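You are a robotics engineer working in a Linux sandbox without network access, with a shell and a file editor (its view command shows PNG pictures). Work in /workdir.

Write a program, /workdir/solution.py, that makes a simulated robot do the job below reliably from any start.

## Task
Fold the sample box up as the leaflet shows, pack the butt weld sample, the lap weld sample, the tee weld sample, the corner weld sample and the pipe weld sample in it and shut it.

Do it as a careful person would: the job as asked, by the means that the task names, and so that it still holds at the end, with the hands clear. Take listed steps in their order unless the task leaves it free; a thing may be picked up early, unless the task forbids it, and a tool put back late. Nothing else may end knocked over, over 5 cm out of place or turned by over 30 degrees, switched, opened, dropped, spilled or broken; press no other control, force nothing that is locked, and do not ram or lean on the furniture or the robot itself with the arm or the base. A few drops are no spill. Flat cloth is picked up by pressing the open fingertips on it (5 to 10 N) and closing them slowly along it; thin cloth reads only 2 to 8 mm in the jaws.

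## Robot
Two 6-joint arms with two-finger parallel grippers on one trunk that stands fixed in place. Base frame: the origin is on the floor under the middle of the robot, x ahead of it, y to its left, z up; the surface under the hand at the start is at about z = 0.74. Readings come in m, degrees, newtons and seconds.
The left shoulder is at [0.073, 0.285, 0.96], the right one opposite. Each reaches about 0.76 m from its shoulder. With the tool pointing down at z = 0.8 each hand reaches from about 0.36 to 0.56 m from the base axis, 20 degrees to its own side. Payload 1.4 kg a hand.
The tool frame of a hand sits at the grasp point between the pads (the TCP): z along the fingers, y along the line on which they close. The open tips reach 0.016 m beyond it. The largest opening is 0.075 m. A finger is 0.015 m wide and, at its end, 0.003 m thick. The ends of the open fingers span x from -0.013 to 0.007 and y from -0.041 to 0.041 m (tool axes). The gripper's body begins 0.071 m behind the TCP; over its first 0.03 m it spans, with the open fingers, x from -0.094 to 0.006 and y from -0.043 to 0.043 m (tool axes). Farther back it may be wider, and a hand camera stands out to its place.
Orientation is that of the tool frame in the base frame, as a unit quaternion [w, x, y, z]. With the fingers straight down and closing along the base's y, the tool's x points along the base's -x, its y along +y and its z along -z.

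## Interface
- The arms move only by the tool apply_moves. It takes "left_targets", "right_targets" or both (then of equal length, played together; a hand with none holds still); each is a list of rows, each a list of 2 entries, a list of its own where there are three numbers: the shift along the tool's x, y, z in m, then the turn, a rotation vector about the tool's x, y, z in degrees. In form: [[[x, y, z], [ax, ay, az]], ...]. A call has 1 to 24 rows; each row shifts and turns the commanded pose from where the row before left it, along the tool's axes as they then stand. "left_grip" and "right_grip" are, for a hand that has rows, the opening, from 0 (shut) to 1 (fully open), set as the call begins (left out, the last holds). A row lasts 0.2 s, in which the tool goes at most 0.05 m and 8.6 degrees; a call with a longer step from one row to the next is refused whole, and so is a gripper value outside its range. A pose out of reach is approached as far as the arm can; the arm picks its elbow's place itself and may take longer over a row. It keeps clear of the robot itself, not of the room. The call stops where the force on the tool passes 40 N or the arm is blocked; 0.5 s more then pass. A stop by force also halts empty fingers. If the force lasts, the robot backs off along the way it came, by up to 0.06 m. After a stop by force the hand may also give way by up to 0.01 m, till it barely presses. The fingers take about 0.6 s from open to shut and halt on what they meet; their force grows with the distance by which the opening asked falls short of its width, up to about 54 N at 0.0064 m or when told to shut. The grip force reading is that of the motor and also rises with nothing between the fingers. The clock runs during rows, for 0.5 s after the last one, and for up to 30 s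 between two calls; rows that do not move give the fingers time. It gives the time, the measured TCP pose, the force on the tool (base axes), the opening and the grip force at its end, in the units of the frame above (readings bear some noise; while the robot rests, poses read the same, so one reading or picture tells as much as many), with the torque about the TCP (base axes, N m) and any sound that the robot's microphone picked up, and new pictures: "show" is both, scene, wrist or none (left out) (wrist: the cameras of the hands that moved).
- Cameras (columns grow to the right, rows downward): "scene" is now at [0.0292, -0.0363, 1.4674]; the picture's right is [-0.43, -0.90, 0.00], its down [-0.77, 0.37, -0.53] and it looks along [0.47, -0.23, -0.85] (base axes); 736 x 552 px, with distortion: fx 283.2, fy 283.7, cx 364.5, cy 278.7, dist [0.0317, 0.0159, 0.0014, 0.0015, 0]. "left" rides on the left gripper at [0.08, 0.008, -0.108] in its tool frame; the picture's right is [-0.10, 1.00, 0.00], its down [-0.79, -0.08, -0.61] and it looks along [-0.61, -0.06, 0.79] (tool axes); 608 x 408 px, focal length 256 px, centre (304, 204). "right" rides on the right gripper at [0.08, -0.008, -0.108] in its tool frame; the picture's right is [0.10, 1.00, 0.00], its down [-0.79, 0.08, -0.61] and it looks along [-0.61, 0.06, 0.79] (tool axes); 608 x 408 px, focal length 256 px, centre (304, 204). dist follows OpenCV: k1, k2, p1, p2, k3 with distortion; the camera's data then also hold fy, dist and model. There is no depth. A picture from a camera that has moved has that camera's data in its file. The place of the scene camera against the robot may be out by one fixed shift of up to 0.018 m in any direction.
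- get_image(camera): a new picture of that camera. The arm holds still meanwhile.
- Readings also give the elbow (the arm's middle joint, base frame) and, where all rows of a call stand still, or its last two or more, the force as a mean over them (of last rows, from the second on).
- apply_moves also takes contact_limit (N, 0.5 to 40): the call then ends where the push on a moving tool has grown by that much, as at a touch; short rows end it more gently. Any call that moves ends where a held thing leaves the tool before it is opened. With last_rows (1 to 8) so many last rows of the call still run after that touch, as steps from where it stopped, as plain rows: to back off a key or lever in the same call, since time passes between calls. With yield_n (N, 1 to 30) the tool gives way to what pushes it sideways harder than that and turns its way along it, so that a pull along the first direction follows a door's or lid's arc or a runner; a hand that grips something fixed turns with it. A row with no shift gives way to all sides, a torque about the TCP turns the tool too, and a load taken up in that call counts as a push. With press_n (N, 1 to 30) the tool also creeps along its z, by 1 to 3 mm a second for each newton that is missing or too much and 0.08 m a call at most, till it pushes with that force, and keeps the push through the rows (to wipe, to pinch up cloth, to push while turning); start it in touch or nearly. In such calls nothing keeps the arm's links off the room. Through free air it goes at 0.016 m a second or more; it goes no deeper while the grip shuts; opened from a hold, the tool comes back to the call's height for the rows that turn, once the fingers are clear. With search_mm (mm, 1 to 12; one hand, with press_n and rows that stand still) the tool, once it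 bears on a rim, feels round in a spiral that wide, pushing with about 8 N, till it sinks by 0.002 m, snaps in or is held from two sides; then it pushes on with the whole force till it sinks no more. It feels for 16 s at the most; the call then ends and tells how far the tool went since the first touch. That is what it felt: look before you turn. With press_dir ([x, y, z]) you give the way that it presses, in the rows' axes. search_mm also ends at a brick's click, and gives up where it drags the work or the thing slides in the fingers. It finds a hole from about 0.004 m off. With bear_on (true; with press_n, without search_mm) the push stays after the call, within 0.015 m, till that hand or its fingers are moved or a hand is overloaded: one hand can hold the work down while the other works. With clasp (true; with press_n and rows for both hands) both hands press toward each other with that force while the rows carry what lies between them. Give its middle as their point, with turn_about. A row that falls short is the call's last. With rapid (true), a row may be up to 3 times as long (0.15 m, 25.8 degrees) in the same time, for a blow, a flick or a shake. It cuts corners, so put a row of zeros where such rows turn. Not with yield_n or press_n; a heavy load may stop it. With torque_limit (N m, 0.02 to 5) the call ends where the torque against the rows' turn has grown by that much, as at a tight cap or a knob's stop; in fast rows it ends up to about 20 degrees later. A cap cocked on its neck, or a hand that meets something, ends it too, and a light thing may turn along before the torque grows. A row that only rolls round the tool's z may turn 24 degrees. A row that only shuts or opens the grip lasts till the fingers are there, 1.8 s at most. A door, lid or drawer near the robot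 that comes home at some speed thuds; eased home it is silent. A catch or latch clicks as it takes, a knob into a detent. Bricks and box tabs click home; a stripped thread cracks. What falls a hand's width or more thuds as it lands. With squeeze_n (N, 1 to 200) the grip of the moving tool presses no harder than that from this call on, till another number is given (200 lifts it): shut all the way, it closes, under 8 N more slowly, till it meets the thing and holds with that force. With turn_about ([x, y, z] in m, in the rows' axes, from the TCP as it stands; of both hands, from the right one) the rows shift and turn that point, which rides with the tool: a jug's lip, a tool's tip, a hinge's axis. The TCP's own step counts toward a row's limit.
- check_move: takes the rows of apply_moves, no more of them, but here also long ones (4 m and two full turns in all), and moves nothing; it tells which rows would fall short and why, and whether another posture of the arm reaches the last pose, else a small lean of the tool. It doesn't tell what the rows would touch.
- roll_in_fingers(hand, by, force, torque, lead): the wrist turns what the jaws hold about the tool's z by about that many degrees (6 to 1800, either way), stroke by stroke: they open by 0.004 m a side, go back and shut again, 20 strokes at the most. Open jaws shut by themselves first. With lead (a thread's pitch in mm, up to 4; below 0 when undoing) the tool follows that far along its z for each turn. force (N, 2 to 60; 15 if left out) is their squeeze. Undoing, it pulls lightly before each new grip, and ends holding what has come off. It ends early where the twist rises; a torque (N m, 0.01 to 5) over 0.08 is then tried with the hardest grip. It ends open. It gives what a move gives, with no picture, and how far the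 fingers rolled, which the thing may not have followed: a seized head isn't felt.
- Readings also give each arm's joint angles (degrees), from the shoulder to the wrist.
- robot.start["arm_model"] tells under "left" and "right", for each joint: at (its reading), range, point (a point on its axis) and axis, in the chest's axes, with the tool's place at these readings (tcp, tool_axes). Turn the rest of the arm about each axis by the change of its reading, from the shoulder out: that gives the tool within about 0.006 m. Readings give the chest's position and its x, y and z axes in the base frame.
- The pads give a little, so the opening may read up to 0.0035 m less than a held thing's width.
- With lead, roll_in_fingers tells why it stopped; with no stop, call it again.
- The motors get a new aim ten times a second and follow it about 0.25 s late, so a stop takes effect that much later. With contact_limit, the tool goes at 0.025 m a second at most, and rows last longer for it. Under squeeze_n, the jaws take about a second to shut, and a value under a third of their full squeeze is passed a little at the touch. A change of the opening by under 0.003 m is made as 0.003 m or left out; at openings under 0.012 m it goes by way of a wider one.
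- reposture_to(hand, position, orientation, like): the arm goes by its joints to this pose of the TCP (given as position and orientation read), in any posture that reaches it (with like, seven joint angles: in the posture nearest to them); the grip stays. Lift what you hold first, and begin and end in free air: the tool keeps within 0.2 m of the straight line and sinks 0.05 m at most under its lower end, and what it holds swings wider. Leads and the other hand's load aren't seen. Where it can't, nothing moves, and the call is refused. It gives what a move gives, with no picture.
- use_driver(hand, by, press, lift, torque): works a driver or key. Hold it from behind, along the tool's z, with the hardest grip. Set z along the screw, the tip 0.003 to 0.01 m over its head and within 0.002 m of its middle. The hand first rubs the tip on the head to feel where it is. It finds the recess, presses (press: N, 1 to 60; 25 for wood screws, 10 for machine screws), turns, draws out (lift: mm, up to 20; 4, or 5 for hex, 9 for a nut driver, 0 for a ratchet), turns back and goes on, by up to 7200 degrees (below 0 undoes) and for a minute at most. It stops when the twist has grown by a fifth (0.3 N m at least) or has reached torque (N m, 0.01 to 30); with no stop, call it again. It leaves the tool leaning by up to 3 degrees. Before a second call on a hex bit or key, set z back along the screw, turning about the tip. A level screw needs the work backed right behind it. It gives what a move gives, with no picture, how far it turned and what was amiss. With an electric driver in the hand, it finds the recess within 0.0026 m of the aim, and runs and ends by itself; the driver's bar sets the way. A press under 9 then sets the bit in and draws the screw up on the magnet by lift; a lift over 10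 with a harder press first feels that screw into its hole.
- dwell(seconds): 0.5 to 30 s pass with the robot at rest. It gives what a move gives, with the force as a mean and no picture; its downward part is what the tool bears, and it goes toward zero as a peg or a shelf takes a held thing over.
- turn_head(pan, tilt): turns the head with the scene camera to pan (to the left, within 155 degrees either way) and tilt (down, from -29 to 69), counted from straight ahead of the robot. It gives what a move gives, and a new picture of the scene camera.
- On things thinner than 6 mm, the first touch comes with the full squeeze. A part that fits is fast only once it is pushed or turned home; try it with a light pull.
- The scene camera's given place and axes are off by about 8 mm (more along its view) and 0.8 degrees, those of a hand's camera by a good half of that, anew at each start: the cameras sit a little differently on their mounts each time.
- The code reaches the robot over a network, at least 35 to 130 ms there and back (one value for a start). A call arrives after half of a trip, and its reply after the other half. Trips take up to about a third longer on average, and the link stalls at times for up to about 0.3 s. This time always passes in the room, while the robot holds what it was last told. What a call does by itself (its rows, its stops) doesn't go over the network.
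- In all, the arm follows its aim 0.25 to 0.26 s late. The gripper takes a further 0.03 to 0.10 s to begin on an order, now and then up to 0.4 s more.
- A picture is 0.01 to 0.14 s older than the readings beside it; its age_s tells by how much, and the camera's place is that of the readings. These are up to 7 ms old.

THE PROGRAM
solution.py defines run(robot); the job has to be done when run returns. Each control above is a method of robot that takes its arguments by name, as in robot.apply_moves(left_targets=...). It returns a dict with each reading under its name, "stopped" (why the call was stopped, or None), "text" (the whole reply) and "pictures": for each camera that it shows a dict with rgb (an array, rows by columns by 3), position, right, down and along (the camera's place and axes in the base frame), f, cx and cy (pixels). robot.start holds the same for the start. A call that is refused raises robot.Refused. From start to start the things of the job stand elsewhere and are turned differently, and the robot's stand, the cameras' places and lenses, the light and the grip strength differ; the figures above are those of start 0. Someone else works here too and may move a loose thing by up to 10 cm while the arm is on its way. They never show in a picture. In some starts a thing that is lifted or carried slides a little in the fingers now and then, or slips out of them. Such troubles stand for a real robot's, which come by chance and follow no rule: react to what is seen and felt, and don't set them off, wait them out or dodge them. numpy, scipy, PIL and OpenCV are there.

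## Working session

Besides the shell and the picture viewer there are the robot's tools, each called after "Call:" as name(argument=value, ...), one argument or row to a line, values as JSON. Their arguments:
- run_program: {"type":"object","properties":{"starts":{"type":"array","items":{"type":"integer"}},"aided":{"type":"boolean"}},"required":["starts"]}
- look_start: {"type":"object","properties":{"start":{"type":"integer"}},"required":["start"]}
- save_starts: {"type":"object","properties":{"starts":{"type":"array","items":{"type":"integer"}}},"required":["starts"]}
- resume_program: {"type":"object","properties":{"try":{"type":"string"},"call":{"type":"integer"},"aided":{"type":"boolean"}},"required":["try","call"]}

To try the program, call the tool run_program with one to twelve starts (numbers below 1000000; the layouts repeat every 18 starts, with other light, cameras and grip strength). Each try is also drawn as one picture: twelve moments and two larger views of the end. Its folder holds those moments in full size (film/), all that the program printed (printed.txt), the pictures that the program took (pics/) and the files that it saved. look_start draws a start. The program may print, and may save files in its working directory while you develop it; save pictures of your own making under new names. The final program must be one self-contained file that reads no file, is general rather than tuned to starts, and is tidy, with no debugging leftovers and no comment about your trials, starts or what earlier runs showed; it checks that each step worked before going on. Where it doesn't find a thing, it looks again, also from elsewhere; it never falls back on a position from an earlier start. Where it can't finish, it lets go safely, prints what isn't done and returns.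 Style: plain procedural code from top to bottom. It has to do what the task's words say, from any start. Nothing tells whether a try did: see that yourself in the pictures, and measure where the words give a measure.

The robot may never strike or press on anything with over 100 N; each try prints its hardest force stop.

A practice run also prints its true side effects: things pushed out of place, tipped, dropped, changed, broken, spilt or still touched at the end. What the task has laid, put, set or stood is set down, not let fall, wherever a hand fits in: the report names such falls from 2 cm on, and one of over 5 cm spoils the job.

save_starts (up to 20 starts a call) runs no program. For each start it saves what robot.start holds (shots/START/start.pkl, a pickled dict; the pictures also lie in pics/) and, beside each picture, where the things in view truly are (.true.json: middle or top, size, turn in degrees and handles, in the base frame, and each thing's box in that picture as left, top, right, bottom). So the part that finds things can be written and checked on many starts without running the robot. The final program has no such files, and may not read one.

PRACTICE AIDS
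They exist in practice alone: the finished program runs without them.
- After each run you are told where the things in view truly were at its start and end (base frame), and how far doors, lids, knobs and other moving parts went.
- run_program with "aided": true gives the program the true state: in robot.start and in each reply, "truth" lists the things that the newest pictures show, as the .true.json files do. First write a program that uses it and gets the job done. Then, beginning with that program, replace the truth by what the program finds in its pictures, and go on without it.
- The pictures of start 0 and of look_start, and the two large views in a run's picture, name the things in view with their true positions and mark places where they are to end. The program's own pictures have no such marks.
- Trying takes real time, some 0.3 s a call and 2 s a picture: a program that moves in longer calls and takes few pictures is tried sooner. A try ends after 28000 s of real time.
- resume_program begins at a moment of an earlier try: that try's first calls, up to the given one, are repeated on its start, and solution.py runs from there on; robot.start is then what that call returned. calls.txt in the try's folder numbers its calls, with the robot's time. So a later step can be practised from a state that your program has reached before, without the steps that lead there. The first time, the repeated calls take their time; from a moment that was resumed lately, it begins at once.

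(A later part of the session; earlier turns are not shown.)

Call:
run_program(
  starts=[0,1,2,3,4,5,6,7,8,11,14,15],
  aided=true,
)

```text
start 0: the program ran to its end; ended at 808 s after 335 calls; force stops 4, the hardest at 61 N; side effects: none; picture: runs/061_start0/film.png
truly, at the start (base frame, m): sample box middle [0.34, -0.038, 0.741], turned 155.0 degrees; butt weld sample middle [0.723, -0.484, 0.748], turned -42.0 degrees; sample box inside top [0.34, -0.04, 0.743], turned 155.0 degrees; lap weld sample middle [0.331, -0.57, 0.748], turned -30.0 degrees; tee weld sample middle [0.303, -0.447, 0.752], turned -143.0 degrees; corner weld sample middle [0.612, -0.419, 0.752], turned 144.0 degrees; pipe weld sample middle [0.527, -0.523, 0.762], turned -166.0 degrees; sample box right side middle [0.234, 0.012, 0.741], turned to -0.0 degrees (shut 90.0, open 0.0); sample box right back ear middle [0.191, -0.078, 0.741], turned to 0.0 degrees (shut 90.0, open 0.0); sample box back wall middle [0.297, -0.129, 0.741], turned to -0.0 degrees (shut 90.0, open 0.0); sample box right front ear middle [0.276, 0.102, 0.741], turned to -0.0 degrees (shut 90.0, open 0.0); sample box front wall middle [0.383, 0.053, 0.741], turned to -0.0 degrees (shut 90.0, open 0.0); sample box wall top middle [0.396, 0.08, 0.741], turned to -0.0 degrees (shut 90.0, open 0.0); sample box inner wall middle [0.409, 0.106, 0.741], turned to -0.0 degrees (shut 90.0, open 0.0); sample box left side middle [0.447, -0.089, 0.741], turned to -0.0 degrees (shut 90.0, open 0.0); sample box right lid wing middle [0.158, -0.173, 0.741], turned to 0.0 degrees (shut 90.0, open 0.0)
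truly, at the end (base frame, m): sample box middle [0.403, 0.129, 0.741], turned 179.0 degrees; butt weld sample middle [0.723, -0.484, 0.748], turned -42.0 degrees; sample box inside top [0.403, 0.127, 0.743], turned 179.0 degrees; lap weld sample middle [0.331, -0.57, 0.748], turned -30.0 degrees; tee weld sample middle [0.303, -0.447, 0.752], turned -143.0 degrees; corner weld sample middle [0.612, -0.419, 0.752], turned 144.0 degrees; sample box wall top middle [0.404, 0.2, 0.795], turned to 80.2 degrees (shut 90.0, open 0.0); sample box front wall middle [0.404, 0.203, 0.768], turned to 89.5 degrees (shut 90.0, open 0.0); sample box inner wall middle [0.404, 0.196, 0.77], turned to 99.0 degrees (shut 90.0, open 0.0); sample box lid flap middle [0.399, -0.157, 0.77], turned to -1.8 degrees (shut 90.0, open 0.0); stop pin middle [0.5, 0.34, 0.774], turned -90.0 degrees; stop pin middle [0.5, 0.396, 0.774], turned -90.0 degrees; stop pin middle [0.5, 0.284, 0.774], turned -90.0 degrees; sample box right side middle [0.311, 0.13, 0.768], turned to 89.9 degrees (shut 90.0, open 0.0); sample box right lid wing middle [0.293, -0.068, 0.759], turned to 1.2 degrees (shut 90.0, open 0.0); heel pin middle [0.56, 0.34, 0.765], turned -90.0 degrees
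truly, parts that move: sample box right side turns from 90 (shut) to 0 (open) degrees: -0 at the start, -0 to 137.4 on the way, 89.9 at the end; sample box right back ear turns from 90 (shut) to 0 (open) degrees: 0 at the start, -5.7 to 145.6 on the way, 83.5 at the end; sample box back wall turns from 90 (shut) to 0 (open) degrees: -0 at the start, -2.8 to 63.4 on the way, 8.3 at the end; sample box right front ear turns from 90 (shut) to 0 (open) degrees: -0 at the start, -5.7 to 144.9 on the way, 89.6 at the end; sample box front wall turns from 90 (shut) to 0 (open) degrees: -0 at the start, -0 to 90.6 on the way, 89.5 at the end; sample box wall top turns from 90 (shut) to 0 (open) degrees: -0 at the start, -0.1 to 97.5 on the way, 80.2 at the end; sample box inner wall turns from 90 (shut) to 0 (open) degrees: -0 at the start, -0 to 117.7 on the way, 99 at the end; sample box left side turns from 90 (shut) to 0 (open) degrees: -0 at the start, -0 to 144.5 on the way, 88.7 at the end
Not done: folding the box, packing the samples, shutting the box (0 samples are in).

start 1: the program ran to its end; ended at 849 s after 350 calls; force stops 2, the hardest at 43 N; side effects: none; picture: runs/061_start1/film.png
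truly, at the start (base frame, m): sample box middle [0.29, 0.193, 0.741], turned 170.0 degrees; butt weld sample middle [0.601, -0.318, 0.754], turned -21.0 degrees; sample box inside top [0.29, 0.191, 0.743], turned 170.0 degrees; lap weld sample middle [0.341, -0.248, 0.748], turned 13.0 degrees; tee weld sample middle [0.567, -0.23, 0.762], turned 55.0 degrees; corner weld sample middle [0.27, -0.306, 0.752], turned 3.0 degrees; pipe weld sample middle [0.478, -0.154, 0.752], turned 86.0 degrees; sample box lid middle [0.256, 0.0, 0.741], turned to -0.0 degrees (shut 90.0, open 0.0); sample box back wall middle [0.273, 0.094, 0.741], turned to -0.0 degrees (shut 90.0, open 0.0); sample box left lid wing middle [0.361, -0.022, 0.741], turned to 0.0 degrees (shut 90.0, open 0.0); sample box left back ear middle [0.389, 0.074, 0.741], turned to 0.0 degrees (shut 90.0, open 0.0); sample box lid flap middle [0.24, -0.09, 0.741], turned to 0.0 degrees (shut 90.0, open 0.0); sample box left side middle [0.407, 0.172, 0.741], turned to -0.0 degrees (shut 90.0, open 0.0); sample box right side middle [0.174, 0.214, 0.741], turned to -0.0 degrees (shut 90.0, open 0.0); locking pin middle [0.488, 0.225, 0.769], turned 0.0 degrees; sample box front wall middle [0.308, 0.292, 0.741], turned to -0.0 degrees (shut 90.0, open 0.0)
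truly, at the end (base frame, m): sample box middle [0.373, 0.138, 0.741], turned -177.0 degrees; butt weld sample middle [0.601, -0.318, 0.754], turned -21.0 degrees; sample box inside top [0.373, 0.136, 0.743], turned -177.0 degrees; lap weld sample middle [0.359, -0.229, 0.748], turned 10.0 degrees; tee weld sample middle [0.567, -0.23, 0.762], turned 55.0 degrees; corner weld sample middle [0.307, -0.259, 0.752], turned 28.0 degrees; pipe weld sample middle [0.503, -0.173, 0.752], turned 86.0 degrees; sample box wall top middle [0.369, 0.209, 0.795], turned to 78.5 degrees (shut 90.0, open 0.0); sample box front wall middle [0.369, 0.212, 0.768], turned to 89.6 degrees (shut 90.0, open 0.0); sample box inner wall middle [0.369, 0.205, 0.77], turned to 100.6 degrees (shut 90.0, open 0.0); sample box lid flap middle [0.39, -0.148, 0.758], turned to 0.6 degrees (shut 90.0, open 0.0); sample box right side middle [0.282, 0.133, 0.768], turned to 89.6 degrees (shut 90.0, open 0.0); locking pin middle [0.489, 0.225, 0.769], turned -1.0 degrees; sample box right lid wing middle [0.278, -0.067, 0.751], turned to 1.3 degrees (shut 90.0, open 0.0); sample box left side middle [0.465, 0.143, 0.768], turned to 88.6 degrees (shut 90.0, open 0.0); sample box right back ear middle [0.315, 0.06, 0.768], turned to 83.6 degrees (shut 90.0, open 0.0)
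truly, parts that move: sample box lid turns from 90 (shut) to 0 (open) degrees: -0 at the start, -2.1 to 11.6 on the way, 1.3 at the end; sample box back wall turns from 90 (shut) to 0 (open) degrees: -0 at the start, -1.7 to 41 on the way, 3.5 at the end; sample box left lid wing turns from 90 (shut) to 0 (open) degrees: 0 at the start, 0 to 149 on the way, 86.2 at the end; sample box left back ear turns from 90 (shut) to 0 (open) degrees: 0 at the start, -20.6 to 135.7 on the way, 78.3 at the end; sample box lid flap turns from 90 (shut) to 0 (open) degrees: 0 at the start, -13.3 to 1.4 on the way, 0.6 at the end; sample box left side turns from 90 (shut) to 0 (open) degrees: -0 at the start, -0 to 145.3 on the way, 88.6 at the end; sample box right side turns from 90 (shut) to 0 (open) degrees: -0 at the start, -0 to 140.5 on the way, 89.6 at the end; sample box front wall turns from 90 (shut) to 0 (open) degrees: -0 at the start, -0 to 90.6 on the way, 89.6 at the end
Not done: folding the box, packing the samples, shutting the box (0 samples are in).

start 2: the program ran to its end; ended at 837 s after 366 calls; force stops 0; side effects: none; picture: runs/061_start2/film.png
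truly, at the start (base frame, m): sample box middle [0.318, 0.052, 0.741], turned 169.0 degrees; butt weld sample middle [0.434, -0.423, 0.754], turned 55.0 degrees; sample box inside top [0.318, 0.05, 0.743], turned 169.0 degrees; lap weld sample middle [0.659, -0.429, 0.753], turned 142.0 degrees; tee weld sample middle [0.752, -0.475, 0.752], turned 72.0 degrees; corner weld sample middle [0.44, -0.549, 0.759], turned -133.0 degrees; pipe weld sample middle [0.389, -0.354, 0.752], turned -157.0 degrees; sample box back wall middle [0.3, -0.047, 0.741], turned to -0.0 degrees (shut 90.0, open 0.0); sample box right back ear middle [0.184, -0.024, 0.741], turned to 0.0 degrees (shut 90.0, open 0.0); sample box lid middle [0.282, -0.141, 0.741], turned to -0.0 degrees (shut 90.0, open 0.0); sample box right side middle [0.202, 0.074, 0.741], turned to -0.0 degrees (shut 90.0, open 0.0); sample box right lid wing middle [0.176, -0.124, 0.741], turned to 0.0 degrees (shut 90.0, open 0.0); sample box left back ear middle [0.416, -0.069, 0.741], turned to 0.0 degrees (shut 90.0, open 0.0); sample box left side middle [0.434, 0.03, 0.741], turned to -0.0 degrees (shut 90.0, open 0.0); sample box left lid wing middle [0.386, -0.164, 0.741], turned to 0.0 degrees (shut 90.0, open 0.0); sample box lid flap middle [0.265, -0.23, 0.741], turned to 0.0 degrees (shut 90.0, open 0.0)
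truly, at the end (base frame, m): sample box middle [0.349, 0.137, 0.741], turned 179.0 degrees; butt weld sample middle [0.434, -0.423, 0.754], turned 55.0 degrees; sample box inside top [0.349, 0.135, 0.743], turned 179.0 degrees; lap weld sample middle [0.659, -0.429, 0.753], turned 142.0 degrees; tee weld sample middle [0.752, -0.475, 0.752], turned 72.0 degrees; corner weld sample middle [0.44, -0.549, 0.759], turned -133.0 degrees; pipe weld sample middle [0.389, -0.354, 0.752], turned -157.0 degrees; sample box inner wall middle [0.35, 0.246, 0.78], turned to 64.7 degrees (shut 90.0, open 0.0); sample box wall top middle [0.35, 0.263, 0.759], turned to 55.6 degrees (shut 90.0, open 0.0); sample box right front ear middle [0.284, 0.211, 0.771], turned to 84.3 degrees (shut 90.0, open 0.0); sample box front wall middle [0.35, 0.237, 0.748], turned to 15.2 degrees (shut 90.0, open 0.0); sample box left front ear middle [0.415, 0.21, 0.771], turned to 83.7 degrees (shut 90.0, open 0.0); stop pin middle [0.5, 0.384, 0.774], turned -90.0 degrees; sample box lid flap middle [0.345, -0.15, 0.742], turned to 0.5 degrees (shut 90.0, open 0.0); sample box right side middle [0.254, 0.138, 0.768], turned to 83.0 degrees (shut 90.0, open 0.0); stop pin middle [0.5, 0.44, 0.774], turned -90.0 degrees
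truly, parts that move: sample box back wall turns from 90 (shut) to 0 (open) degrees: -0 at the start, -1.9 to 4.9 on the way, 0 at the end; sample box right back ear turns from 90 (shut) to 0 (open) degrees: 0 at the start, -13.3 to 145.3 on the way, 82.9 at the end; sample box lid turns from 90 (shut) to 0 (open) degrees: -0 at the start, -0.1 to 1.1 on the way, -0 at the end; sample box right side turns from 90 (shut) to 0 (open) degrees: -0 at the start, -0 to 141.1 on the way, 83 at the end; sample box right lid wing turns from 90 (shut) to 0 (open) degrees: 0 at the start, 0 to 0.5 on the way, 0.4 at the end; sample box left back ear turns from 90 (shut) to 0 (open) degrees: 0 at the start, -20.7 to 144.7 on the way, 82.9 at the end; sample box left side turns from 90 (shut) to 0 (open) degrees: -0 at the start, -0 to 145.4 on the way, 83.9 at the end; sample box left lid wing turns from 90 (shut) to 0 (open) degrees: 0 at the start, 0 to 1.1 on the way, 0.9 at the end
Not done: folding the box, packing the samples, shutting the box (0 samples are in).

start 3: the program ran to its end; ended at 1026 s after 412 calls; force stops 2, the hardest at 40 N; side effects: none; picture: runs/061_start3/film.png
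truly, at the start (base frame, m): sample box middle [0.342, 0.131, 0.742], turned 178.0 degrees; butt weld sample middle [0.518, -0.151, 0.748], turned 117.0 degrees; sample box inside top [0.342, 0.129, 0.743], turned 178.0 degrees; lap weld sample middle [0.397, -0.377, 0.756], turned 46.0 degrees; tee weld sample middle [0.637, -0.296, 0.752], turned 101.0 degrees; corner weld sample middle [0.599, -0.375, 0.759], turned -27.0 degrees; pipe weld sample middle [0.439, -0.118, 0.755], turned -7.0 degrees; sample box lid flap middle [0.332, -0.156, 0.742], turned to 0.0 degrees (shut 90.0, open 0.0); sample box right back ear middle [0.221, 0.035, 0.742], turned to 0.0 degrees (shut 90.0, open 0.0); sample box back wall middle [0.338, 0.03, 0.742], turned to 0.0 degrees (shut 90.0, open 0.0); sample box lid middle [0.335, -0.066, 0.741], turned to -0.0 degrees (shut 90.0, open 0.0); sample box right side middle [0.224, 0.135, 0.742], turned to -0.0 degrees (shut 90.0, open 0.0); sample box right lid wing middle [0.228, -0.065, 0.741], turned to 0.0 degrees (shut 90.0, open 0.0); sample box left lid wing middle [0.442, -0.072, 0.741], turned to -0.0 degrees (shut 90.0, open 0.0); sample box left back ear middle [0.456, 0.027, 0.742], turned to 0.0 degrees (shut 90.0, open 0.0); sample box right front ear middle [0.227, 0.235, 0.742], turned to -0.0 degrees (shut 90.0, open 0.0)
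truly, at the end (base frame, m): sample box middle [0.351, 0.134, 0.741], turned 179.0 degrees; butt weld sample middle [0.296, 0.168, 0.751], turned 177.0 degrees; sample box inside top [0.351, 0.132, 0.743], turned 179.0 degrees; tee weld sample middle [0.347, 0.136, 0.755], turned -91.0 degrees; sample box wall top middle [0.353, 0.205, 0.795], turned to 79.4 degrees (shut 90.0, open 0.0); sample box front wall middle [0.353, 0.208, 0.768], turned to 89.6 degrees (shut 90.0, open 0.0); sample box inner wall middle [0.353, 0.201, 0.77], turned to 99.6 degrees (shut 90.0, open 0.0); sample box lid flap middle [0.353, 0.196, 0.766], turned to 84.8 degrees (shut 90.0, open 0.0); sample box right side middle [0.26, 0.136, 0.768], turned to 89.8 degrees (shut 90.0, open 0.0); sample box right lid wing middle [0.263, 0.131, 0.771], turned to 88.1 degrees (shut 90.0, open 0.0); sample box lid middle [0.351, 0.127, 0.791], turned to 95.0 degrees (shut 90.0, open 0.0); locking pin middle [0.488, 0.225, 0.769], turned 0.0 degrees; sample box left side middle [0.443, 0.131, 0.768], turned to 89.8 degrees (shut 90.0, open 0.0); sample box left lid wing middle [0.439, 0.127, 0.771], turned to 88.1 degrees (shut 90.0, open 0.0); clamp nut middle [0.52, 0.532, 0.762], turned -90.0 degrees; sample box right back ear middle [0.287, 0.064, 0.768], turned to 89.5 degrees (shut 90.0, open 0.0)
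truly, parts that move: sample box lid flap turns from 90 (shut) to 0 (open) degrees: 0 at the start, -15.4 to 104.3 on the way, 84.8 at the end; sample box right back ear turns from 90 (shut) to 0 (open) degrees: 0 at the start, -8.2 to 146 on the way, 89.5 at the end; sample box back wall turns from 90 (shut) to 0 (open) degrees: 0 at the start, -1.4 to 90.5 on the way, 87.7 at the end; sample box lid turns from 90 (shut) to 0 (open) degrees: -0 at the start, -7.5 to 95 on the way, 95 at the end; sample box right side turns from 90 (shut) to 0 (open) degrees: -0 at the start, -0 to 140.1 on the way, 89.8 at the end; sample box right lid wing turns from 90 (shut) to 0 (open) degrees: 0 at the start, -0.4 to 151.8 on the way, 88.1 at the end; sample box left lid wing turns from 90 (shut) to 0 (open) degrees: -0 at the start, -0 to 148.6 on the way, 88.1 at the end; sample box left back ear turns from 90 (shut) to 0 (open) degrees: 0 at the start, -20.7 to 137.8 on the way, 89.5 at the end
The box is folded, packed and shut.

start 4: the program ran to its end; ended at 1565 s after 654 calls; force stops 0; side effects: none; picture: runs/061_start4/film.png
truly, at the start (base frame, m): sample box middle [0.278, 0.084, 0.741], turned 165.0 degrees; butt weld sample middle [0.446, -0.242, 0.748], turned -166.0 degrees; sample box inside top [0.277, 0.083, 0.743], turned 165.0 degrees; lap weld sample middle [0.616, -0.313, 0.748], turned 130.0 degrees; tee weld sample middle [0.289, -0.426, 0.752], turned 11.0 degrees; corner weld sample middle [0.341, -0.352, 0.752], turned 139.0 degrees; pipe weld sample middle [0.6, -0.49, 0.757], turned -57.0 degrees; sample box back wall middle [0.252, -0.013, 0.741], turned to -0.0 degrees (shut 90.0, open 0.0); sample box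 left back ear middle [0.366, -0.042, 0.741], turned to 0.0 degrees (shut 90.0, open 0.0); sample box lid middle [0.228, -0.105, 0.741], turned to -0.0 degrees (shut 90.0, open 0.0); sample box left side middle [0.392, 0.054, 0.741], turned to -0.0 degrees (shut 90.0, open 0.0); sample box right back ear middle [0.138, 0.018, 0.741], turned to 0.0 degrees (shut 90.0, open 0.0); sample box left lid wing middle [0.331, -0.136, 0.741], turned to 0.0 degrees (shut 90.0, open 0.0); sample box right side middle [0.163, 0.114, 0.741], turned to -0.0 degrees (shut 90.0, open 0.0); sample box front wall middle [0.303, 0.182, 0.741], turned to -0.0 degrees (shut 90.0, open 0.0); sample box lid flap middle [0.205, -0.193, 0.741], turned to 0.0 degrees (shut 90.0, open 0.0)
truly, at the end (base frame, m): sample box middle [0.351, 0.126, 0.741], turned 179.0 degrees; sample box inside top [0.351, 0.124, 0.743], turned 179.0 degrees; lap weld sample middle [0.303, 0.155, 0.751], turned 178.0 degrees; pipe weld sample middle [0.615, -0.532, 0.752], turned -64.0 degrees; sample box wall top middle [0.353, 0.197, 0.795], turned to 80.1 degrees (shut 90.0, open 0.0); stop pin middle [0.45, 0.434, 0.774], turned -90.0 degrees; sample box front wall middle [0.353, 0.2, 0.768], turned to 89.6 degrees (shut 90.0, open 0.0); sample box inner wall middle [0.353, 0.193, 0.77], turned to 99.0 degrees (shut 90.0, open 0.0); sample box lid flap middle [0.353, 0.189, 0.766], turned to 84.8 degrees (shut 90.0, open 0.0); stop pin middle [0.45, 0.49, 0.774], turned -90.0 degrees; sample box right side middle [0.26, 0.128, 0.768], turned to 89.8 degrees (shut 90.0, open 0.0); sample box right lid wing middle [0.264, 0.124, 0.771], turned to 88.1 degrees (shut 90.0, open 0.0); sample box lid middle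 [0.351, 0.119, 0.791], turned to 95.0 degrees (shut 90.0, open 0.0); clamp nut middle [0.52, 0.432, 0.762], turned -90.0 degrees; heel pin middle [0.51, 0.49, 0.765], turned -90.0 degrees; sample box left lid wing middle [0.439, 0.119, 0.771], turned to 88.1 degrees (shut 90.0, open 0.0)
truly, parts that move: sample box back wall turns from 90 (shut) to 0 (open) degrees: -0 at the start, -1.6 to 90.5 on the way, 87.8 at the end; sample box left back ear turns from 90 (shut) to 0 (open) degrees: 0 at the start, -21.4 to 142 on the way, 89.5 at the end; sample box lid turns from 90 (shut) to 0 (open) degrees: -0 at the start, -1.3 to 95 on the way, 95 at the end; sample box left side turns from 90 (shut) to 0 (open) degrees: -0 at the start, -0 to 145.6 on the way, 88.7 at the end; sample box right back ear turns from 90 (shut) to 0 (open) degrees: 0 at the start, -12.5 to 145.8 on the way, 89.5 at the end; sample box left lid wing turns from 90 (shut) to 0 (open) degrees: 0 at the start, 0 to 149.7 on the way, 88.1 at the end; sample box right side turns from 90 (shut) to 0 (open) degrees: -0 at the start, -0 to 140.7 on the way, 89.8 at the end; sample box front wall turns from 90 (shut) to 0 (open) degrees: -0 at the start, -0.1 to 90.6 on the way, 89.6 at the end
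Not done: packing the samples (4 samples are in).

start 5: the program ran to its end; ended at 929 s after 378 calls; force stops 2, the hardest at 40 N; side effects: none; picture: runs/061_start5/film.png
truly, at the start (base frame, m): sample box middle [0.352, 0.164, 0.741], turned 179.0 degrees; butt weld sample middle [0.638, -0.233, 0.748], turned 99.0 degrees; sample box inside top [0.352, 0.162, 0.743], turned 179.0 degrees; lap weld sample middle [0.554, -0.157, 0.748], turned -141.0 degrees; tee weld sample middle [0.33, -0.225, 0.752], turned 53.0 degrees; corner weld sample middle [0.39, -0.376, 0.759], turned -164.0 degrees; pipe weld sample middle [0.68, -0.306, 0.752], turned 179.0 degrees; sample box right back ear middle [0.232, 0.066, 0.741], turned to 0.0 degrees (shut 90.0, open 0.0); sample box right lid wing middle [0.242, -0.034, 0.741], turned to 0.0 degrees (shut 90.0, open 0.0); sample box back wall middle [0.35, 0.063, 0.741], turned to -0.0 degrees (shut 90.0, open 0.0); sample box lid middle [0.349, -0.032, 0.741], turned to 0.0 degrees (shut 90.0, open 0.0); sample box right side middle [0.234, 0.166, 0.741], turned to -0.0 degrees (shut 90.0, open 0.0); sample box lid flap middle [0.348, -0.123, 0.741], turned to 0.0 degrees (shut 90.0, open 0.0); sample box left back ear middle [0.468, 0.062, 0.741], turned to 0.0 degrees (shut 90.0, open 0.0); sample box left lid wing middle [0.456, -0.037, 0.741], turned to 0.0 degrees (shut 90.0, open 0.0); sample box right front ear middle [0.235, 0.266, 0.741], turned to -0.0 degrees (shut 90.0, open 0.0)
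truly, at the end (base frame, m): sample box middle [0.345, 0.132, 0.741], turned 176.0 degrees; butt weld sample middle [0.398, 0.166, 0.751], turned 176.0 degrees; sample box inside top [0.345, 0.13, 0.743], turned 176.0 degrees; lap weld sample middle [0.382, 0.099, 0.751], turned -2.0 degrees; pipe weld sample middle [0.289, 0.167, 0.755], turned -94.0 degrees; sample box wall top middle [0.35, 0.203, 0.795], turned to 77.4 degrees (shut 90.0, open 0.0); sample box front wall middle [0.35, 0.206, 0.768], turned to 89.6 degrees (shut 90.0, open 0.0); sample box inner wall middle [0.35, 0.199, 0.77], turned to 101.7 degrees (shut 90.0, open 0.0); sample box lid flap middle [0.349, 0.196, 0.773], turned to 90.4 degrees (shut 90.0, open 0.0); sample box right lid wing middle [0.257, 0.136, 0.775], turned to 87.9 degrees (shut 90.0, open 0.0); sample box lid middle [0.345, 0.127, 0.795], turned to 89.8 degrees (shut 90.0, open 0.0); sample box right side middle [0.253, 0.138, 0.768], turned to 89.2 degrees (shut 90.0, open 0.0); locking pin middle [0.488, 0.225, 0.769], turned 0.0 degrees; sample box left lid wing middle [0.433, 0.125, 0.775], turned to 87.9 degrees (shut 90.0, open 0.0); sample box left side middle [0.437, 0.126, 0.768], turned to 89.2 degrees (shut 90.0, open 0.0); sample box right back ear middle [0.278, 0.065, 0.768], turned to 89.7 degrees (shut 90.0, open 0.0)
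truly, parts that move: sample box right back ear turns from 90 (shut) to 0 (open) degrees: 0 at the start, -9.4 to 145.9 on the way, 89.7 at the end; sample box right lid wing turns from 90 (shut) to 0 (open) degrees: 0 at the start, 0 to 148.8 on the way, 87.9 at the end; sample box back wall turns from 90 (shut) to 0 (open) degrees: -0 at the start, -2.2 to 90.5 on the way, 90.1 at the end; sample box lid turns from 90 (shut) to 0 (open) degrees: 0 at the start, -1.7 to 89.8 on the way, 89.8 at the end; sample box right side turns from 90 (shut) to 0 (open) degrees: -0 at the start, -0 to 140.7 on the way, 89.2 at the end; sample box lid flap turns from 90 (shut) to 0 (open) degrees: 0 at the start, -13.4 to 116.8 on the way, 90.4 at the end; sample box left back ear turns from 90 (shut) to 0 (open) degrees: 0 at the start, -21.5 to 135.9 on the way, 89.7 at the end; sample box left lid wing turns from 90 (shut) to 0 (open) degrees: 0 at the start, 0 to 149.4 on the way, 87.9 at the end
The box is folded, packed and shut.

start 6: the program ran to its end; ended at 931 s after 398 calls; force stops 10, the hardest at 65 N; side effects: none; picture: runs/061_start6/film.png
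truly, at the start (base frame, m): sample box middle [0.333, 0.149, 0.741], turned 160.0 degrees; butt weld sample middle [0.408, -0.192, 0.754], turned 49.0 degrees; sample box inside top [0.332, 0.148, 0.743], turned 160.0 degrees; lap weld sample middle [0.408, -0.362, 0.758], turned -121.0 degrees; tee weld sample middle [0.516, -0.228, 0.762], turned 60.0 degrees; corner weld sample middle [0.63, -0.178, 0.752], turned 131.0 degrees; pipe weld sample middle [0.658, -0.327, 0.752], turned -47.0 degrees; sample box back wall middle [0.298, 0.055, 0.741], turned to -0.0 degrees (shut 90.0, open 0.0); sample box lid middle [0.265, -0.034, 0.741], turned to 0.0 degrees (shut 90.0, open 0.0); sample box right back ear middle [0.188, 0.097, 0.741], turned to 0.0 degrees (shut 90.0, open 0.0); sample box right lid wing middle [0.163, 0.0, 0.741], turned to 0.0 degrees (shut 90.0, open 0.0); sample box left back ear middle [0.409, 0.014, 0.741], turned to 0.0 degrees (shut 90.0, open 0.0); sample box left lid wing middle [0.364, -0.075, 0.741], turned to 0.0 degrees (shut 90.0, open 0.0); sample box lid flap middle [0.233, -0.12, 0.741], turned to 0.0 degrees (shut 90.0, open 0.0); sample box right side middle [0.222, 0.191, 0.741], turned to -0.0 degrees (shut 90.0, open 0.0); sample box left side middle [0.444, 0.108, 0.741], turned to -0.0 degrees (shut 90.0, open 0.0)
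truly, at the end (base frame, m): sample box middle [0.392, 0.131, 0.741], turned -180.0 degrees; butt weld sample middle [0.362, -0.247, 0.748], turned 98.0 degrees; sample box inside top [0.392, 0.13, 0.743], turned -180.0 degrees; lap weld sample middle [0.408, -0.362, 0.758], turned -121.0 degrees; tee weld sample middle [0.516, -0.228, 0.762], turned 60.0 degrees; corner weld sample middle [0.63, -0.178, 0.752], turned 131.0 degrees; pipe weld sample middle [0.658, -0.327, 0.752], turned -47.0 degrees; sample box wall top middle [0.392, 0.202, 0.795], turned to 80.5 degrees (shut 90.0, open 0.0); sample box front wall middle [0.392, 0.206, 0.768], turned to 89.5 degrees (shut 90.0, open 0.0); sample box inner wall middle [0.392, 0.199, 0.77], turned to 98.7 degrees (shut 90.0, open 0.0); sample box lid flap middle [0.392, -0.154, 0.768], turned to 1.0 degrees (shut 90.0, open 0.0); sample box right side middle [0.3, 0.131, 0.768], turned to 89.6 degrees (shut 90.0, open 0.0); locking pin middle [0.488, 0.225, 0.769], turned 0.0 degrees; sample box right lid wing middle [0.285, -0.067, 0.758], turned to 1.2 degrees (shut 90.0, open 0.0); sample box lid middle [0.392, -0.064, 0.757], turned to -0.9 degrees (shut 90.0, open 0.0); sample box right back ear middle [0.329, 0.057, 0.768], turned to 83.6 degrees (shut 90.0, open 0.0)
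truly, parts that move: sample box back wall turns from 90 (shut) to 0 (open) degrees: -0 at the start, -1.5 to 57 on the way, 7.8 at the end; sample box lid turns from 90 (shut) to 0 (open) degrees: 0 at the start, -3.7 to 6.3 on the way, -0.9 at the end; sample box right back ear turns from 90 (shut) to 0 (open) degrees: 0 at the start, -9.2 to 145.7 on the way, 83.6 at the end; sample box right lid wing turns from 90 (shut) to 0 (open) degrees: 0 at the start, 0 to 1.9 on the way, 1.2 at the end; sample box left back ear turns from 90 (shut) to 0 (open) degrees: 0 at the start, -23.1 to 139 on the way, 79.7 at the end; sample box left lid wing turns from 90 (shut) to 0 (open) degrees: 0 at the start, 0 to 149.7 on the way, 86.5 at the end; sample box lid flap turns from 90 (shut) to 0 (open) degrees: 0 at the start, -13.7 to 1.1 on the way, 1 at the end; sample box right side turns from 90 (shut) to 0 (open) degrees: -0 at the start, -0 to 140.5 on the way, 89.6 at the end
Not done: folding the box, packing the samples, shutting the box (0 samples are in).

start 7: the program ran to its end; ended at 1002 s after 393 calls; force stops 1, the hardest at 40 N; side effects: none; picture: runs/061_start7/film.png
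truly, at the start (base frame, m): sample box middle [0.303, 0.183, 0.741], turned -168.0 degrees; butt weld sample middle [0.345, -0.37, 0.748], turned -83.0 degrees; sample box inside top [0.303, 0.182, 0.743], turned -168.0 degrees; lap weld sample middle [0.507, -0.355, 0.758], turned 0.0 degrees; tee weld sample middle [0.548, -0.153, 0.752], turned -82.0 degrees; corner weld sample middle [0.468, -0.18, 0.752], turned -24.0 degrees; pipe weld sample middle [0.685, -0.207, 0.752], turned -168.0 degrees; sample box right back ear middle [0.208, 0.061, 0.741], turned to 0.0 degrees (shut 90.0, open 0.0); sample box back wall middle [0.324, 0.085, 0.741], turned to -0.0 degrees (shut 90.0, open 0.0); sample box right lid wing middle [0.239, -0.034, 0.741], turned to 0.0 degrees (shut 90.0, open 0.0); sample box lid middle [0.343, -0.009, 0.741], turned to 0.0 degrees (shut 90.0, open 0.0); sample box right side middle [0.187, 0.159, 0.741], turned to 0.0 degrees (shut 90.0, open 0.0); sample box lid flap middle [0.362, -0.098, 0.741], turned to 0.0 degrees (shut 90.0, open 0.0); sample box left back ear middle [0.439, 0.11, 0.741], turned to 0.0 degrees (shut 90.0, open 0.0); sample box left lid wing middle [0.449, 0.01, 0.741], turned to 0.0 degrees (shut 90.0, open 0.0); sample box left side middle [0.418, 0.208, 0.741], turned to -0.0 degrees (shut 90.0, open 0.0)
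truly, at the end (base frame, m): sample box middle [0.349, 0.123, 0.741], turned 178.0 degrees; sample box inside top [0.349, 0.122, 0.743], turned 178.0 degrees; tee weld sample middle [0.396, 0.094, 0.755], turned -93.0 degrees; pipe weld sample middle [0.35, 0.126, 0.755], turned -87.0 degrees; sample box wall top middle [0.352, 0.194, 0.795], turned to 79.7 degrees (shut 90.0, open 0.0); sample box front wall middle [0.352, 0.198, 0.768], turned to 89.6 degrees (shut 90.0, open 0.0); sample box inner wall middle [0.352, 0.19, 0.77], turned to 99.4 degrees (shut 90.0, open 0.0); sample box lid flap middle [0.351, 0.186, 0.771], turned to 87.0 degrees (shut 90.0, open 0.0); sample box right lid wing middle [0.262, 0.122, 0.774], turned to 88.0 degrees (shut 90.0, open 0.0); sample box right side middle [0.258, 0.126, 0.768], turned to 89.4 degrees (shut 90.0, open 0.0); sample box lid middle [0.349, 0.116, 0.794], turned to 92.8 degrees (shut 90.0, open 0.0); locking pin middle [0.488, 0.225, 0.769], turned 0.0 degrees; sample box left lid wing middle [0.437, 0.117, 0.774], turned to 88.0 degrees (shut 90.0, open 0.0); sample box left side middle [0.441, 0.12, 0.768], turned to 89.4 degrees (shut 90.0, open 0.0); clamp nut middle [0.52, 0.532, 0.762], turned -90.0 degrees; sample box right back ear middle [0.285, 0.054, 0.768], turned to 89.8 degrees (shut 90.0, open 0.0)
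truly, parts that move: sample box right back ear turns from 90 (shut) to 0 (open) degrees: 0 at the start, -8.4 to 145.4 on the way, 89.8 at the end; sample box back wall turns from 90 (shut) to 0 (open) degrees: -0 at the start, -1.5 to 90.5 on the way, 87.7 at the end; sample box right lid wing turns from 90 (shut) to 0 (open) degrees: 0 at the start, 0 to 147.2 on the way, 88 at the end; sample box lid turns from 90 (shut) to 0 (open) degrees: 0 at the start, -2.6 to 92.8 on the way, 92.8 at the end; sample box right side turns from 90 (shut) to 0 (open) degrees: 0 at the start, 0 to 140.2 on the way, 89.4 at the end; sample box lid flap turns from 90 (shut) to 0 (open) degrees: 0 at the start, -18.5 to 104.3 on the way, 87 at the end; sample box left back ear turns from 90 (shut) to 0 (open) degrees: 0 at the start, -24.5 to 137.3 on the way, 89.7 at the end; sample box left lid wing turns from 90 (shut) to 0 (open) degrees: 0 at the start, 0 to 149.4 on the way, 88 at the end
The box is folded, packed and shut.

start 8: the program ran to its end; ended at 782 s after 330 calls; force stops 4, the hardest at 64 N; side effects: none; picture: runs/061_start8/film.png
truly, at the start (base frame, m): sample box middle [0.301, 0.113, 0.741], turned -152.0 degrees; butt weld sample middle [0.45, -0.379, 0.758], turned -58.0 degrees; sample box inside top [0.302, 0.111, 0.743], turned -152.0 degrees; lap weld sample middle [0.655, -0.415, 0.748], turned -59.0 degrees; tee weld sample middle [0.448, -0.254, 0.752], turned 132.0 degrees; corner weld sample middle [0.642, -0.244, 0.752], turned 157.0 degrees; pipe weld sample middle [0.539, -0.442, 0.762], turned -16.0 degrees; sample box back wall middle [0.348, 0.024, 0.742], turned to 0.4 degrees (shut 90.0, open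 0.0); sample box right back ear middle [0.244, -0.031, 0.742], turned to 0.0 degrees (shut 90.0, open 0.0); sample box right side middle [0.197, 0.057, 0.741], turned to 0.0 degrees (shut 90.0, open 0.0); sample box lid middle [0.393, -0.06, 0.743], turned to 0.3 degrees (shut 90.0, open 0.0); sample box right lid wing middle [0.3, -0.114, 0.743], turned to -0.0 degrees (shut 90.0, open 0.0); sample box front wall middle [0.253, 0.202, 0.742], turned to 0.0 degrees (shut 90.0, open 0.0); sample box lid flap middle [0.436, -0.14, 0.744], turned to -0.0 degrees (shut 90.0, open 0.0); sample box left back ear middle [0.452, 0.08, 0.741], turned to -0.0 degrees (shut 90.0, open 0.0); sample box left side middle [0.405, 0.169, 0.741], turned to -0.0 degrees (shut 90.0, open 0.0)
truly, at the end (base frame, m): sample box middle [0.38, 0.139, 0.741], turned -176.0 degrees; butt weld sample middle [0.45, -0.379, 0.758], turned -58.0 degrees; sample box inside top [0.38, 0.137, 0.743], turned -176.0 degrees; lap weld sample middle [0.655, -0.415, 0.748], turned -59.0 degrees; tee weld sample middle [0.448, -0.254, 0.752], turned 132.0 degrees; corner weld sample middle [0.642, -0.244, 0.752], turned 157.0 degrees; pipe weld sample middle [0.539, -0.442, 0.762], turned -16.0 degrees; sample box wall top middle [0.375, 0.21, 0.795], turned to 79.9 degrees (shut 90.0, open 0.0); stop pin middle [0.451, 0.434, 0.774], turned -90.0 degrees; sample box front wall middle [0.375, 0.213, 0.768], turned to 89.6 degrees (shut 90.0, open 0.0); sample box inner wall middle [0.375, 0.206, 0.77], turned to 99.2 degrees (shut 90.0, open 0.0); sample box lid flap middle [0.399, -0.143, 0.786], turned to -1.3 degrees (shut 90.0, open 0.0); sample box right side middle [0.289, 0.132, 0.768], turned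 to 90.4 degrees (shut 90.0, open 0.0); clamp nut middle [0.52, 0.432, 0.762], turned -90.0 degrees; heel pin middle [0.51, 0.49, 0.765], turned -90.0 degrees; sample box right lid wing middle [0.286, -0.065, 0.766], turned to 0.6 degrees (shut 90.0, open 0.0)
truly, parts that move: sample box back wall turns from 90 (shut) to 0 (open) degrees: 0.4 at the start, -1.8 to 32.8 on the way, 8.3 at the end; sample box right back ear turns from 90 (shut) to 0 (open) degrees: 0 at the start, -9.7 to 145.2 on the way, 83.3 at the end; sample box right side turns from 90 (shut) to 0 (open) degrees: 0 at the start, 0 to 140.8 on the way, 90.4 at the end; sample box lid turns from 90 (shut) to 0 (open) degrees: 0.3 at the start, -0.9 to 7.9 on the way, 5.1 at the end; sample box right lid wing turns from 90 (shut) to 0 (open) degrees: -0 at the start, -0 to 0.7 on the way, 0.6 at the end; sample box front wall turns from 90 (shut) to 0 (open) degrees: 0 at the start, -0.3 to 90.6 on the way, 89.6 at the end; sample box lid flap turns from 90 (shut) to 0 (open) degrees: -0 at the start, -14.6 to 1.7 on the way, -1.3 at the end; sample box left back ear turns from 90 (shut) to 0 (open) degrees: -0 at the start, -25.2 to 132.7 on the way, 76.5 at the end
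Not done: folding the box, packing the samples, shutting the box (0 samples are in).

start 11: the program ran to its end; ended at 1021 s after 407 calls; force stops 0; side effects: none; picture: runs/061_start11/film.png
truly, at the start (base frame, m): sample box middle [0.315, 0.141, 0.741], turned 173.0 degrees; butt weld sample middle [0.413, -0.181, 0.748], turned -80.0 degrees; sample box inside top [0.314, 0.139, 0.743], turned 173.0 degrees; lap weld sample middle [0.283, -0.184, 0.75], turned -91.0 degrees; tee weld sample middle [0.33, -0.298, 0.752], turned -5.0 degrees; corner weld sample middle [0.647, -0.231, 0.752], turned 99.0 degrees; pipe weld sample middle [0.66, -0.317, 0.752], turned 169.0 degrees; sample box back wall middle [0.303, 0.041, 0.741], turned to -0.0 degrees (shut 90.0, open 0.0); sample box right back ear middle [0.186, 0.055, 0.741], turned to 0.0 degrees (shut 90.0, open 0.0); sample box right side middle [0.197, 0.154, 0.742], turned to -0.0 degrees (shut 90.0, open 0.0); sample box lid middle [0.292, -0.054, 0.742], turned to 0.0 degrees (shut 90.0, open 0.0); sample box right lid wing middle [0.185, -0.045, 0.742], turned to -0.0 degrees (shut 90.0, open 0.0); sample box lid flap middle [0.281, -0.145, 0.742], turned to -0.1 degrees (shut 90.0, open 0.0); sample box left back ear middle [0.42, 0.028, 0.741], turned to 0.0 degrees (shut 90.0, open 0.0); sample box left side middle [0.432, 0.127, 0.741], turned to 0.0 degrees (shut 90.0, open 0.0); sample box left lid wing middle [0.398, -0.07, 0.742], turned to 0.0 degrees (shut 90.0, open 0.0)
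truly, at the end (base frame, m): sample box middle [0.341, 0.122, 0.741], turned 178.0 degrees; butt weld sample middle [0.389, 0.143, 0.751], turned -2.0 degrees; sample box inside top [0.341, 0.12, 0.743], turned 178.0 degrees; corner weld sample middle [0.34, 0.153, 0.755], turned 177.0 degrees; pipe weld sample middle [0.39, 0.1, 0.755], turned -92.0 degrees; sample box wall top middle [0.344, 0.193, 0.795], turned to 80.2 degrees (shut 90.0, open 0.0); sample box front wall middle [0.344, 0.196, 0.768], turned to 89.5 degrees (shut 90.0, open 0.0); sample box inner wall middle [0.344, 0.189, 0.77], turned to 98.9 degrees (shut 90.0, open 0.0); sample box lid flap middle [0.344, 0.185, 0.766], turned to 86.5 degrees (shut 90.0, open 0.0); sample box right side middle [0.25, 0.126, 0.768], turned to 89.6 degrees (shut 90.0, open 0.0); sample box right lid wing middle [0.253, 0.122, 0.771], turned to 88.1 degrees (shut 90.0, open 0.0); sample box lid middle [0.341, 0.116, 0.791], turned to 93.5 degrees (shut 90.0, open 0.0); locking pin middle [0.489, 0.224, 0.769], turned 2.0 degrees; sample box left lid wing middle [0.429, 0.115, 0.771], turned to 88.1 degrees (shut 90.0, open 0.0); sample box left side middle [0.433, 0.118, 0.768], turned to 89.6 degrees (shut 90.0, open 0.0); sample box right back ear middle [0.276, 0.054, 0.768], turned to 89.6 degrees (shut 90.0, open 0.0)
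truly, parts that move: sample box back wall turns from 90 (shut) to 0 (open) degrees: -0 at the start, -1.7 to 90.5 on the way, 89.2 at the end; sample box right back ear turns from 90 (shut) to 0 (open) degrees: 0 at the start, -8.9 to 145.3 on the way, 89.6 at the end; sample box right side turns from 90 (shut) to 0 (open) degrees: -0 at the start, -0 to 140.4 on the way, 89.6 at the end; sample box lid turns from 90 (shut) to 0 (open) degrees: 0 at the start, -1.1 to 93.5 on the way, 93.5 at the end; sample box right lid wing turns from 90 (shut) to 0 (open) degrees: -0 at the start, -0 to 149.8 on the way, 88.1 at the end; sample box lid flap turns from 90 (shut) to 0 (open) degrees: -0.1 at the start, -15.7 to 108.7 on the way, 86.5 at the end; sample box left back ear turns from 90 (shut) to 0 (open) degrees: 0 at the start, -20.9 to 139.5 on the way, 89.6 at the end; sample box left side turns from 90 (shut) to 0 (open) degrees: 0 at the start, 0 to 145.4 on the way, 89.6 at the end
The box is folded, packed and shut.

start 14: the program ran to its end; ended at 1238 s after 486 calls; force stops 0; side effects: spatter cloth was pushed out of place; picture: runs/061_start14/film.png
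truly, at the start (base frame, m): sample box middle [0.357, 0.145, 0.742], turned -165.0 degrees; butt weld sample middle [0.286, -0.29, 0.748], turned 49.0 degrees; sample box inside top [0.358, 0.143, 0.744], turned -165.0 degrees; lap weld sample middle [0.286, -0.194, 0.748], turned -138.0 degrees; tee weld sample middle [0.674, -0.291, 0.752], turned 92.0 degrees; corner weld sample middle [0.356, -0.192, 0.754], turned -119.0 degrees; pipe weld sample middle [0.534, -0.294, 0.762], turned -123.0 degrees; sample box lid flap middle [0.431, -0.133, 0.742], turned to -0.1 degrees (shut 90.0, open 0.0); sample box right back ear middle [0.269, 0.018, 0.742], turned to -0.0 degrees (shut 90.0, open 0.0); sample box right side middle [0.243, 0.115, 0.742], turned to 0.1 degrees (shut 90.0, open 0.0); sample box right lid wing middle [0.305, -0.075, 0.742], turned to 0.1 degrees (shut 90.0, open 0.0); sample box back wall middle [0.383, 0.048, 0.743], turned to -0.0 degrees (shut 90.0, open 0.0); sample box lid middle [0.407, -0.045, 0.743], turned to -0.4 degrees (shut 90.0, open 0.0); sample box right front ear middle [0.217, 0.211, 0.742], turned to 0.1 degrees (shut 90.0, open 0.0); sample box front wall middle [0.331, 0.242, 0.742], turned to 0.0 degrees (shut 90.0, open 0.0); sample box wall top middle [0.324, 0.271, 0.742], turned to -0.0 degrees (shut 90.0, open 0.0)
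truly, at the end (base frame, m): sample box middle [0.343, 0.137, 0.741], turned 178.0 degrees; butt weld sample middle [0.285, 0.101, 0.751], turned 178.0 degrees; sample box inside top [0.343, 0.135, 0.743], turned 178.0 degrees; lap weld sample middle [0.387, 0.16, 0.751], turned -1.0 degrees; tee weld sample middle [0.341, 0.106, 0.755], turned 179.0 degrees; corner weld sample middle [0.29, 0.167, 0.755], turned -92.0 degrees; pipe weld sample middle [0.394, 0.103, 0.755], turned -36.0 degrees; sample box wall top middle [0.345, 0.208, 0.795], turned to 80.5 degrees (shut 90.0, open 0.0); sample box front wall middle [0.345, 0.211, 0.768], turned to 89.5 degrees (shut 90.0, open 0.0); sample box inner wall middle [0.345, 0.204, 0.77], turned to 98.6 degrees (shut 90.0, open 0.0); sample box right side middle [0.251, 0.14, 0.768], turned to 88.8 degrees (shut 90.0, open 0.0); locking pin middle [0.488, 0.225, 0.769], turned 0.0 degrees; sample box lid flap middle [0.34, 0.047, 0.929], turned to 64.4 degrees (shut 90.0, open 0.0); sample box right lid wing middle [0.251, 0.051, 0.854], turned to 85.6 degrees (shut 90.0, open 0.0); sample box left side middle [0.435, 0.134, 0.768], turned to 88.8 degrees (shut 90.0, open 0.0); sample box right back ear middle [0.278, 0.066, 0.769], turned to 86.1 degrees (shut 90.0, open 0.0)
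truly, parts that move: sample box lid flap turns from 90 (shut) to 0 (open) degrees: -0.1 at the start, -18.2 to 111 on the way, 64.4 at the end; sample box right back ear turns from 90 (shut) to 0 (open) degrees: -0 at the start, -10 to 146.1 on the way, 86.1 at the end; sample box right side turns from 90 (shut) to 0 (open) degrees: 0.1 at the start, 0.1 to 140.9 on the way, 88.8 at the end; sample box right lid wing turns from 90 (shut) to 0 (open) degrees: 0.1 at the start, 0.1 to 147 on the way, 85.6 at the end; sample box back wall turns from 90 (shut) to 0 (open) degrees: -0 at the start, -1.9 to 90.5 on the way, 49.2 at the end; sample box lid turns from 90 (shut) to 0 (open) degrees: -0.4 at the start, -1.8 to 71.4 on the way, 40.6 at the end; sample box right front ear turns from 90 (shut) to 0 (open) degrees: 0.1 at the start, -9.8 to 144.9 on the way, 89.9 at the end; sample box front wall turns from 90 (shut) to 0 (open) degrees: 0 at the start, 0 to 90.6 on the way, 89.5 at the end
Not done: shutting the box (5 samples are in).

start 15: the program ran to its end; ended at 864 s after 381 calls; force stops 2, the hardest at 40 N; side effects: none; picture: runs/061_start15/film.png
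truly, at the start (base frame, m): sample box middle [0.307, 0.11, 0.741], turned -176.0 degrees; butt weld sample middle [0.314, -0.397, 0.748], turned -82.0 degrees; sample box inside top [0.307, 0.108, 0.743], turned -176.0 degrees; lap weld sample middle [0.495, -0.371, 0.758], turned 118.0 degrees; tee weld sample middle [0.6, -0.189, 0.752], turned 176.0 degrees; corner weld sample middle [0.478, -0.177, 0.752], turned 84.0 degrees; pipe weld sample middle [0.363, -0.231, 0.752], turned 157.0 degrees; sample box back wall middle [0.314, 0.01, 0.741], turned to -0.0 degrees (shut 90.0, open 0.0); sample box right back ear middle [0.197, 0.002, 0.741], turned to 0.0 degrees (shut 90.0, open 0.0); sample box right side middle [0.189, 0.102, 0.741], turned to -0.0 degrees (shut 90.0, open 0.0); sample box lid middle [0.321, -0.086, 0.741], turned to 0.0 degrees (shut 90.0, open 0.0); sample box lid flap middle [0.327, -0.176, 0.741], turned to 0.0 degrees (shut 90.0, open 0.0); sample box right lid wing middle [0.214, -0.096, 0.741], turned to 0.0 degrees (shut 90.0, open 0.0); sample box left back ear middle [0.432, 0.019, 0.741], turned to 0.0 degrees (shut 90.0, open 0.0); sample box left side middle [0.425, 0.118, 0.741], turned to -0.0 degrees (shut 90.0, open 0.0); sample box left lid wing middle [0.428, -0.081, 0.741], turned to 0.0 degrees (shut 90.0, open 0.0)
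truly, at the end (base frame, m): sample box middle [0.359, 0.135, 0.741], turned 177.0 degrees; butt weld sample middle [0.314, -0.397, 0.748], turned -82.0 degrees; sample box inside top [0.359, 0.133, 0.743], turned 177.0 degrees; lap weld sample middle [0.495, -0.371, 0.758], turned 118.0 degrees; tee weld sample middle [0.6, -0.189, 0.752], turned 176.0 degrees; corner weld sample middle [0.501, -0.226, 0.752], turned 4.0 degrees; pipe weld sample middle [0.36, -0.256, 0.752], turned 157.0 degrees; sample box inner wall middle [0.365, 0.248, 0.792], turned to 39.1 degrees (shut 90.0, open 0.0); sample box right front ear middle [0.297, 0.212, 0.772], turned to 84.5 degrees (shut 90.0, open 0.0); sample box front wall middle [0.364, 0.233, 0.752], turned to 22.3 degrees (shut 90.0, open 0.0); stop pin middle [0.45, 0.484, 0.774], turned -90.0 degrees; sample box lid flap middle [0.344, -0.152, 0.742], turned to 0.7 degrees (shut 90.0, open 0.0); sample box left front ear middle [0.428, 0.205, 0.771], turned to 84.0 degrees (shut 90.0, open 0.0); sample box right side middle [0.264, 0.14, 0.768], turned to 82.7 degrees (shut 90.0, open 0.0); clamp nut middle [0.52, 0.482, 0.762], turned -90.0 degrees; locking pin middle [0.489, 0.175, 0.769], turned 0.0 degrees
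truly, parts that move: sample box back wall turns from 90 (shut) to 0 (open) degrees: -0 at the start, -1.5 to 4.4 on the way, 0 at the end; sample box right back ear turns from 90 (shut) to 0 (open) degrees: 0 at the start, -9.9 to 145.3 on the way, 82.8 at the end; sample box right side turns from 90 (shut) to 0 (open) degrees: -0 at the start, -0 to 140.9 on the way, 82.7 at the end; sample box lid turns from 90 (shut) to 0 (open) degrees: 0 at the start, -0.4 to 1.5 on the way, -0 at the end; sample box lid flap turns from 90 (shut) to 0 (open) degrees: 0 at the start, 0 to 1.1 on the way, 0.7 at the end; sample box right lid wing turns from 90 (shut) to 0 (open) degrees: 0 at the start, 0 to 1.4 on the way, 1.2 at the end; sample box left back ear turns from 90 (shut) to 0 (open) degrees: 0 at the start, -21.4 to 142.2 on the way, 81.1 at the end; sample box left side turns from 90 (shut) to 0 (open) degrees: -0 at the start, -0 to 145.6 on the way, 83.5 at the end
Not done: folding the box, packing the samples, shutting the box (0 samples are in).
```

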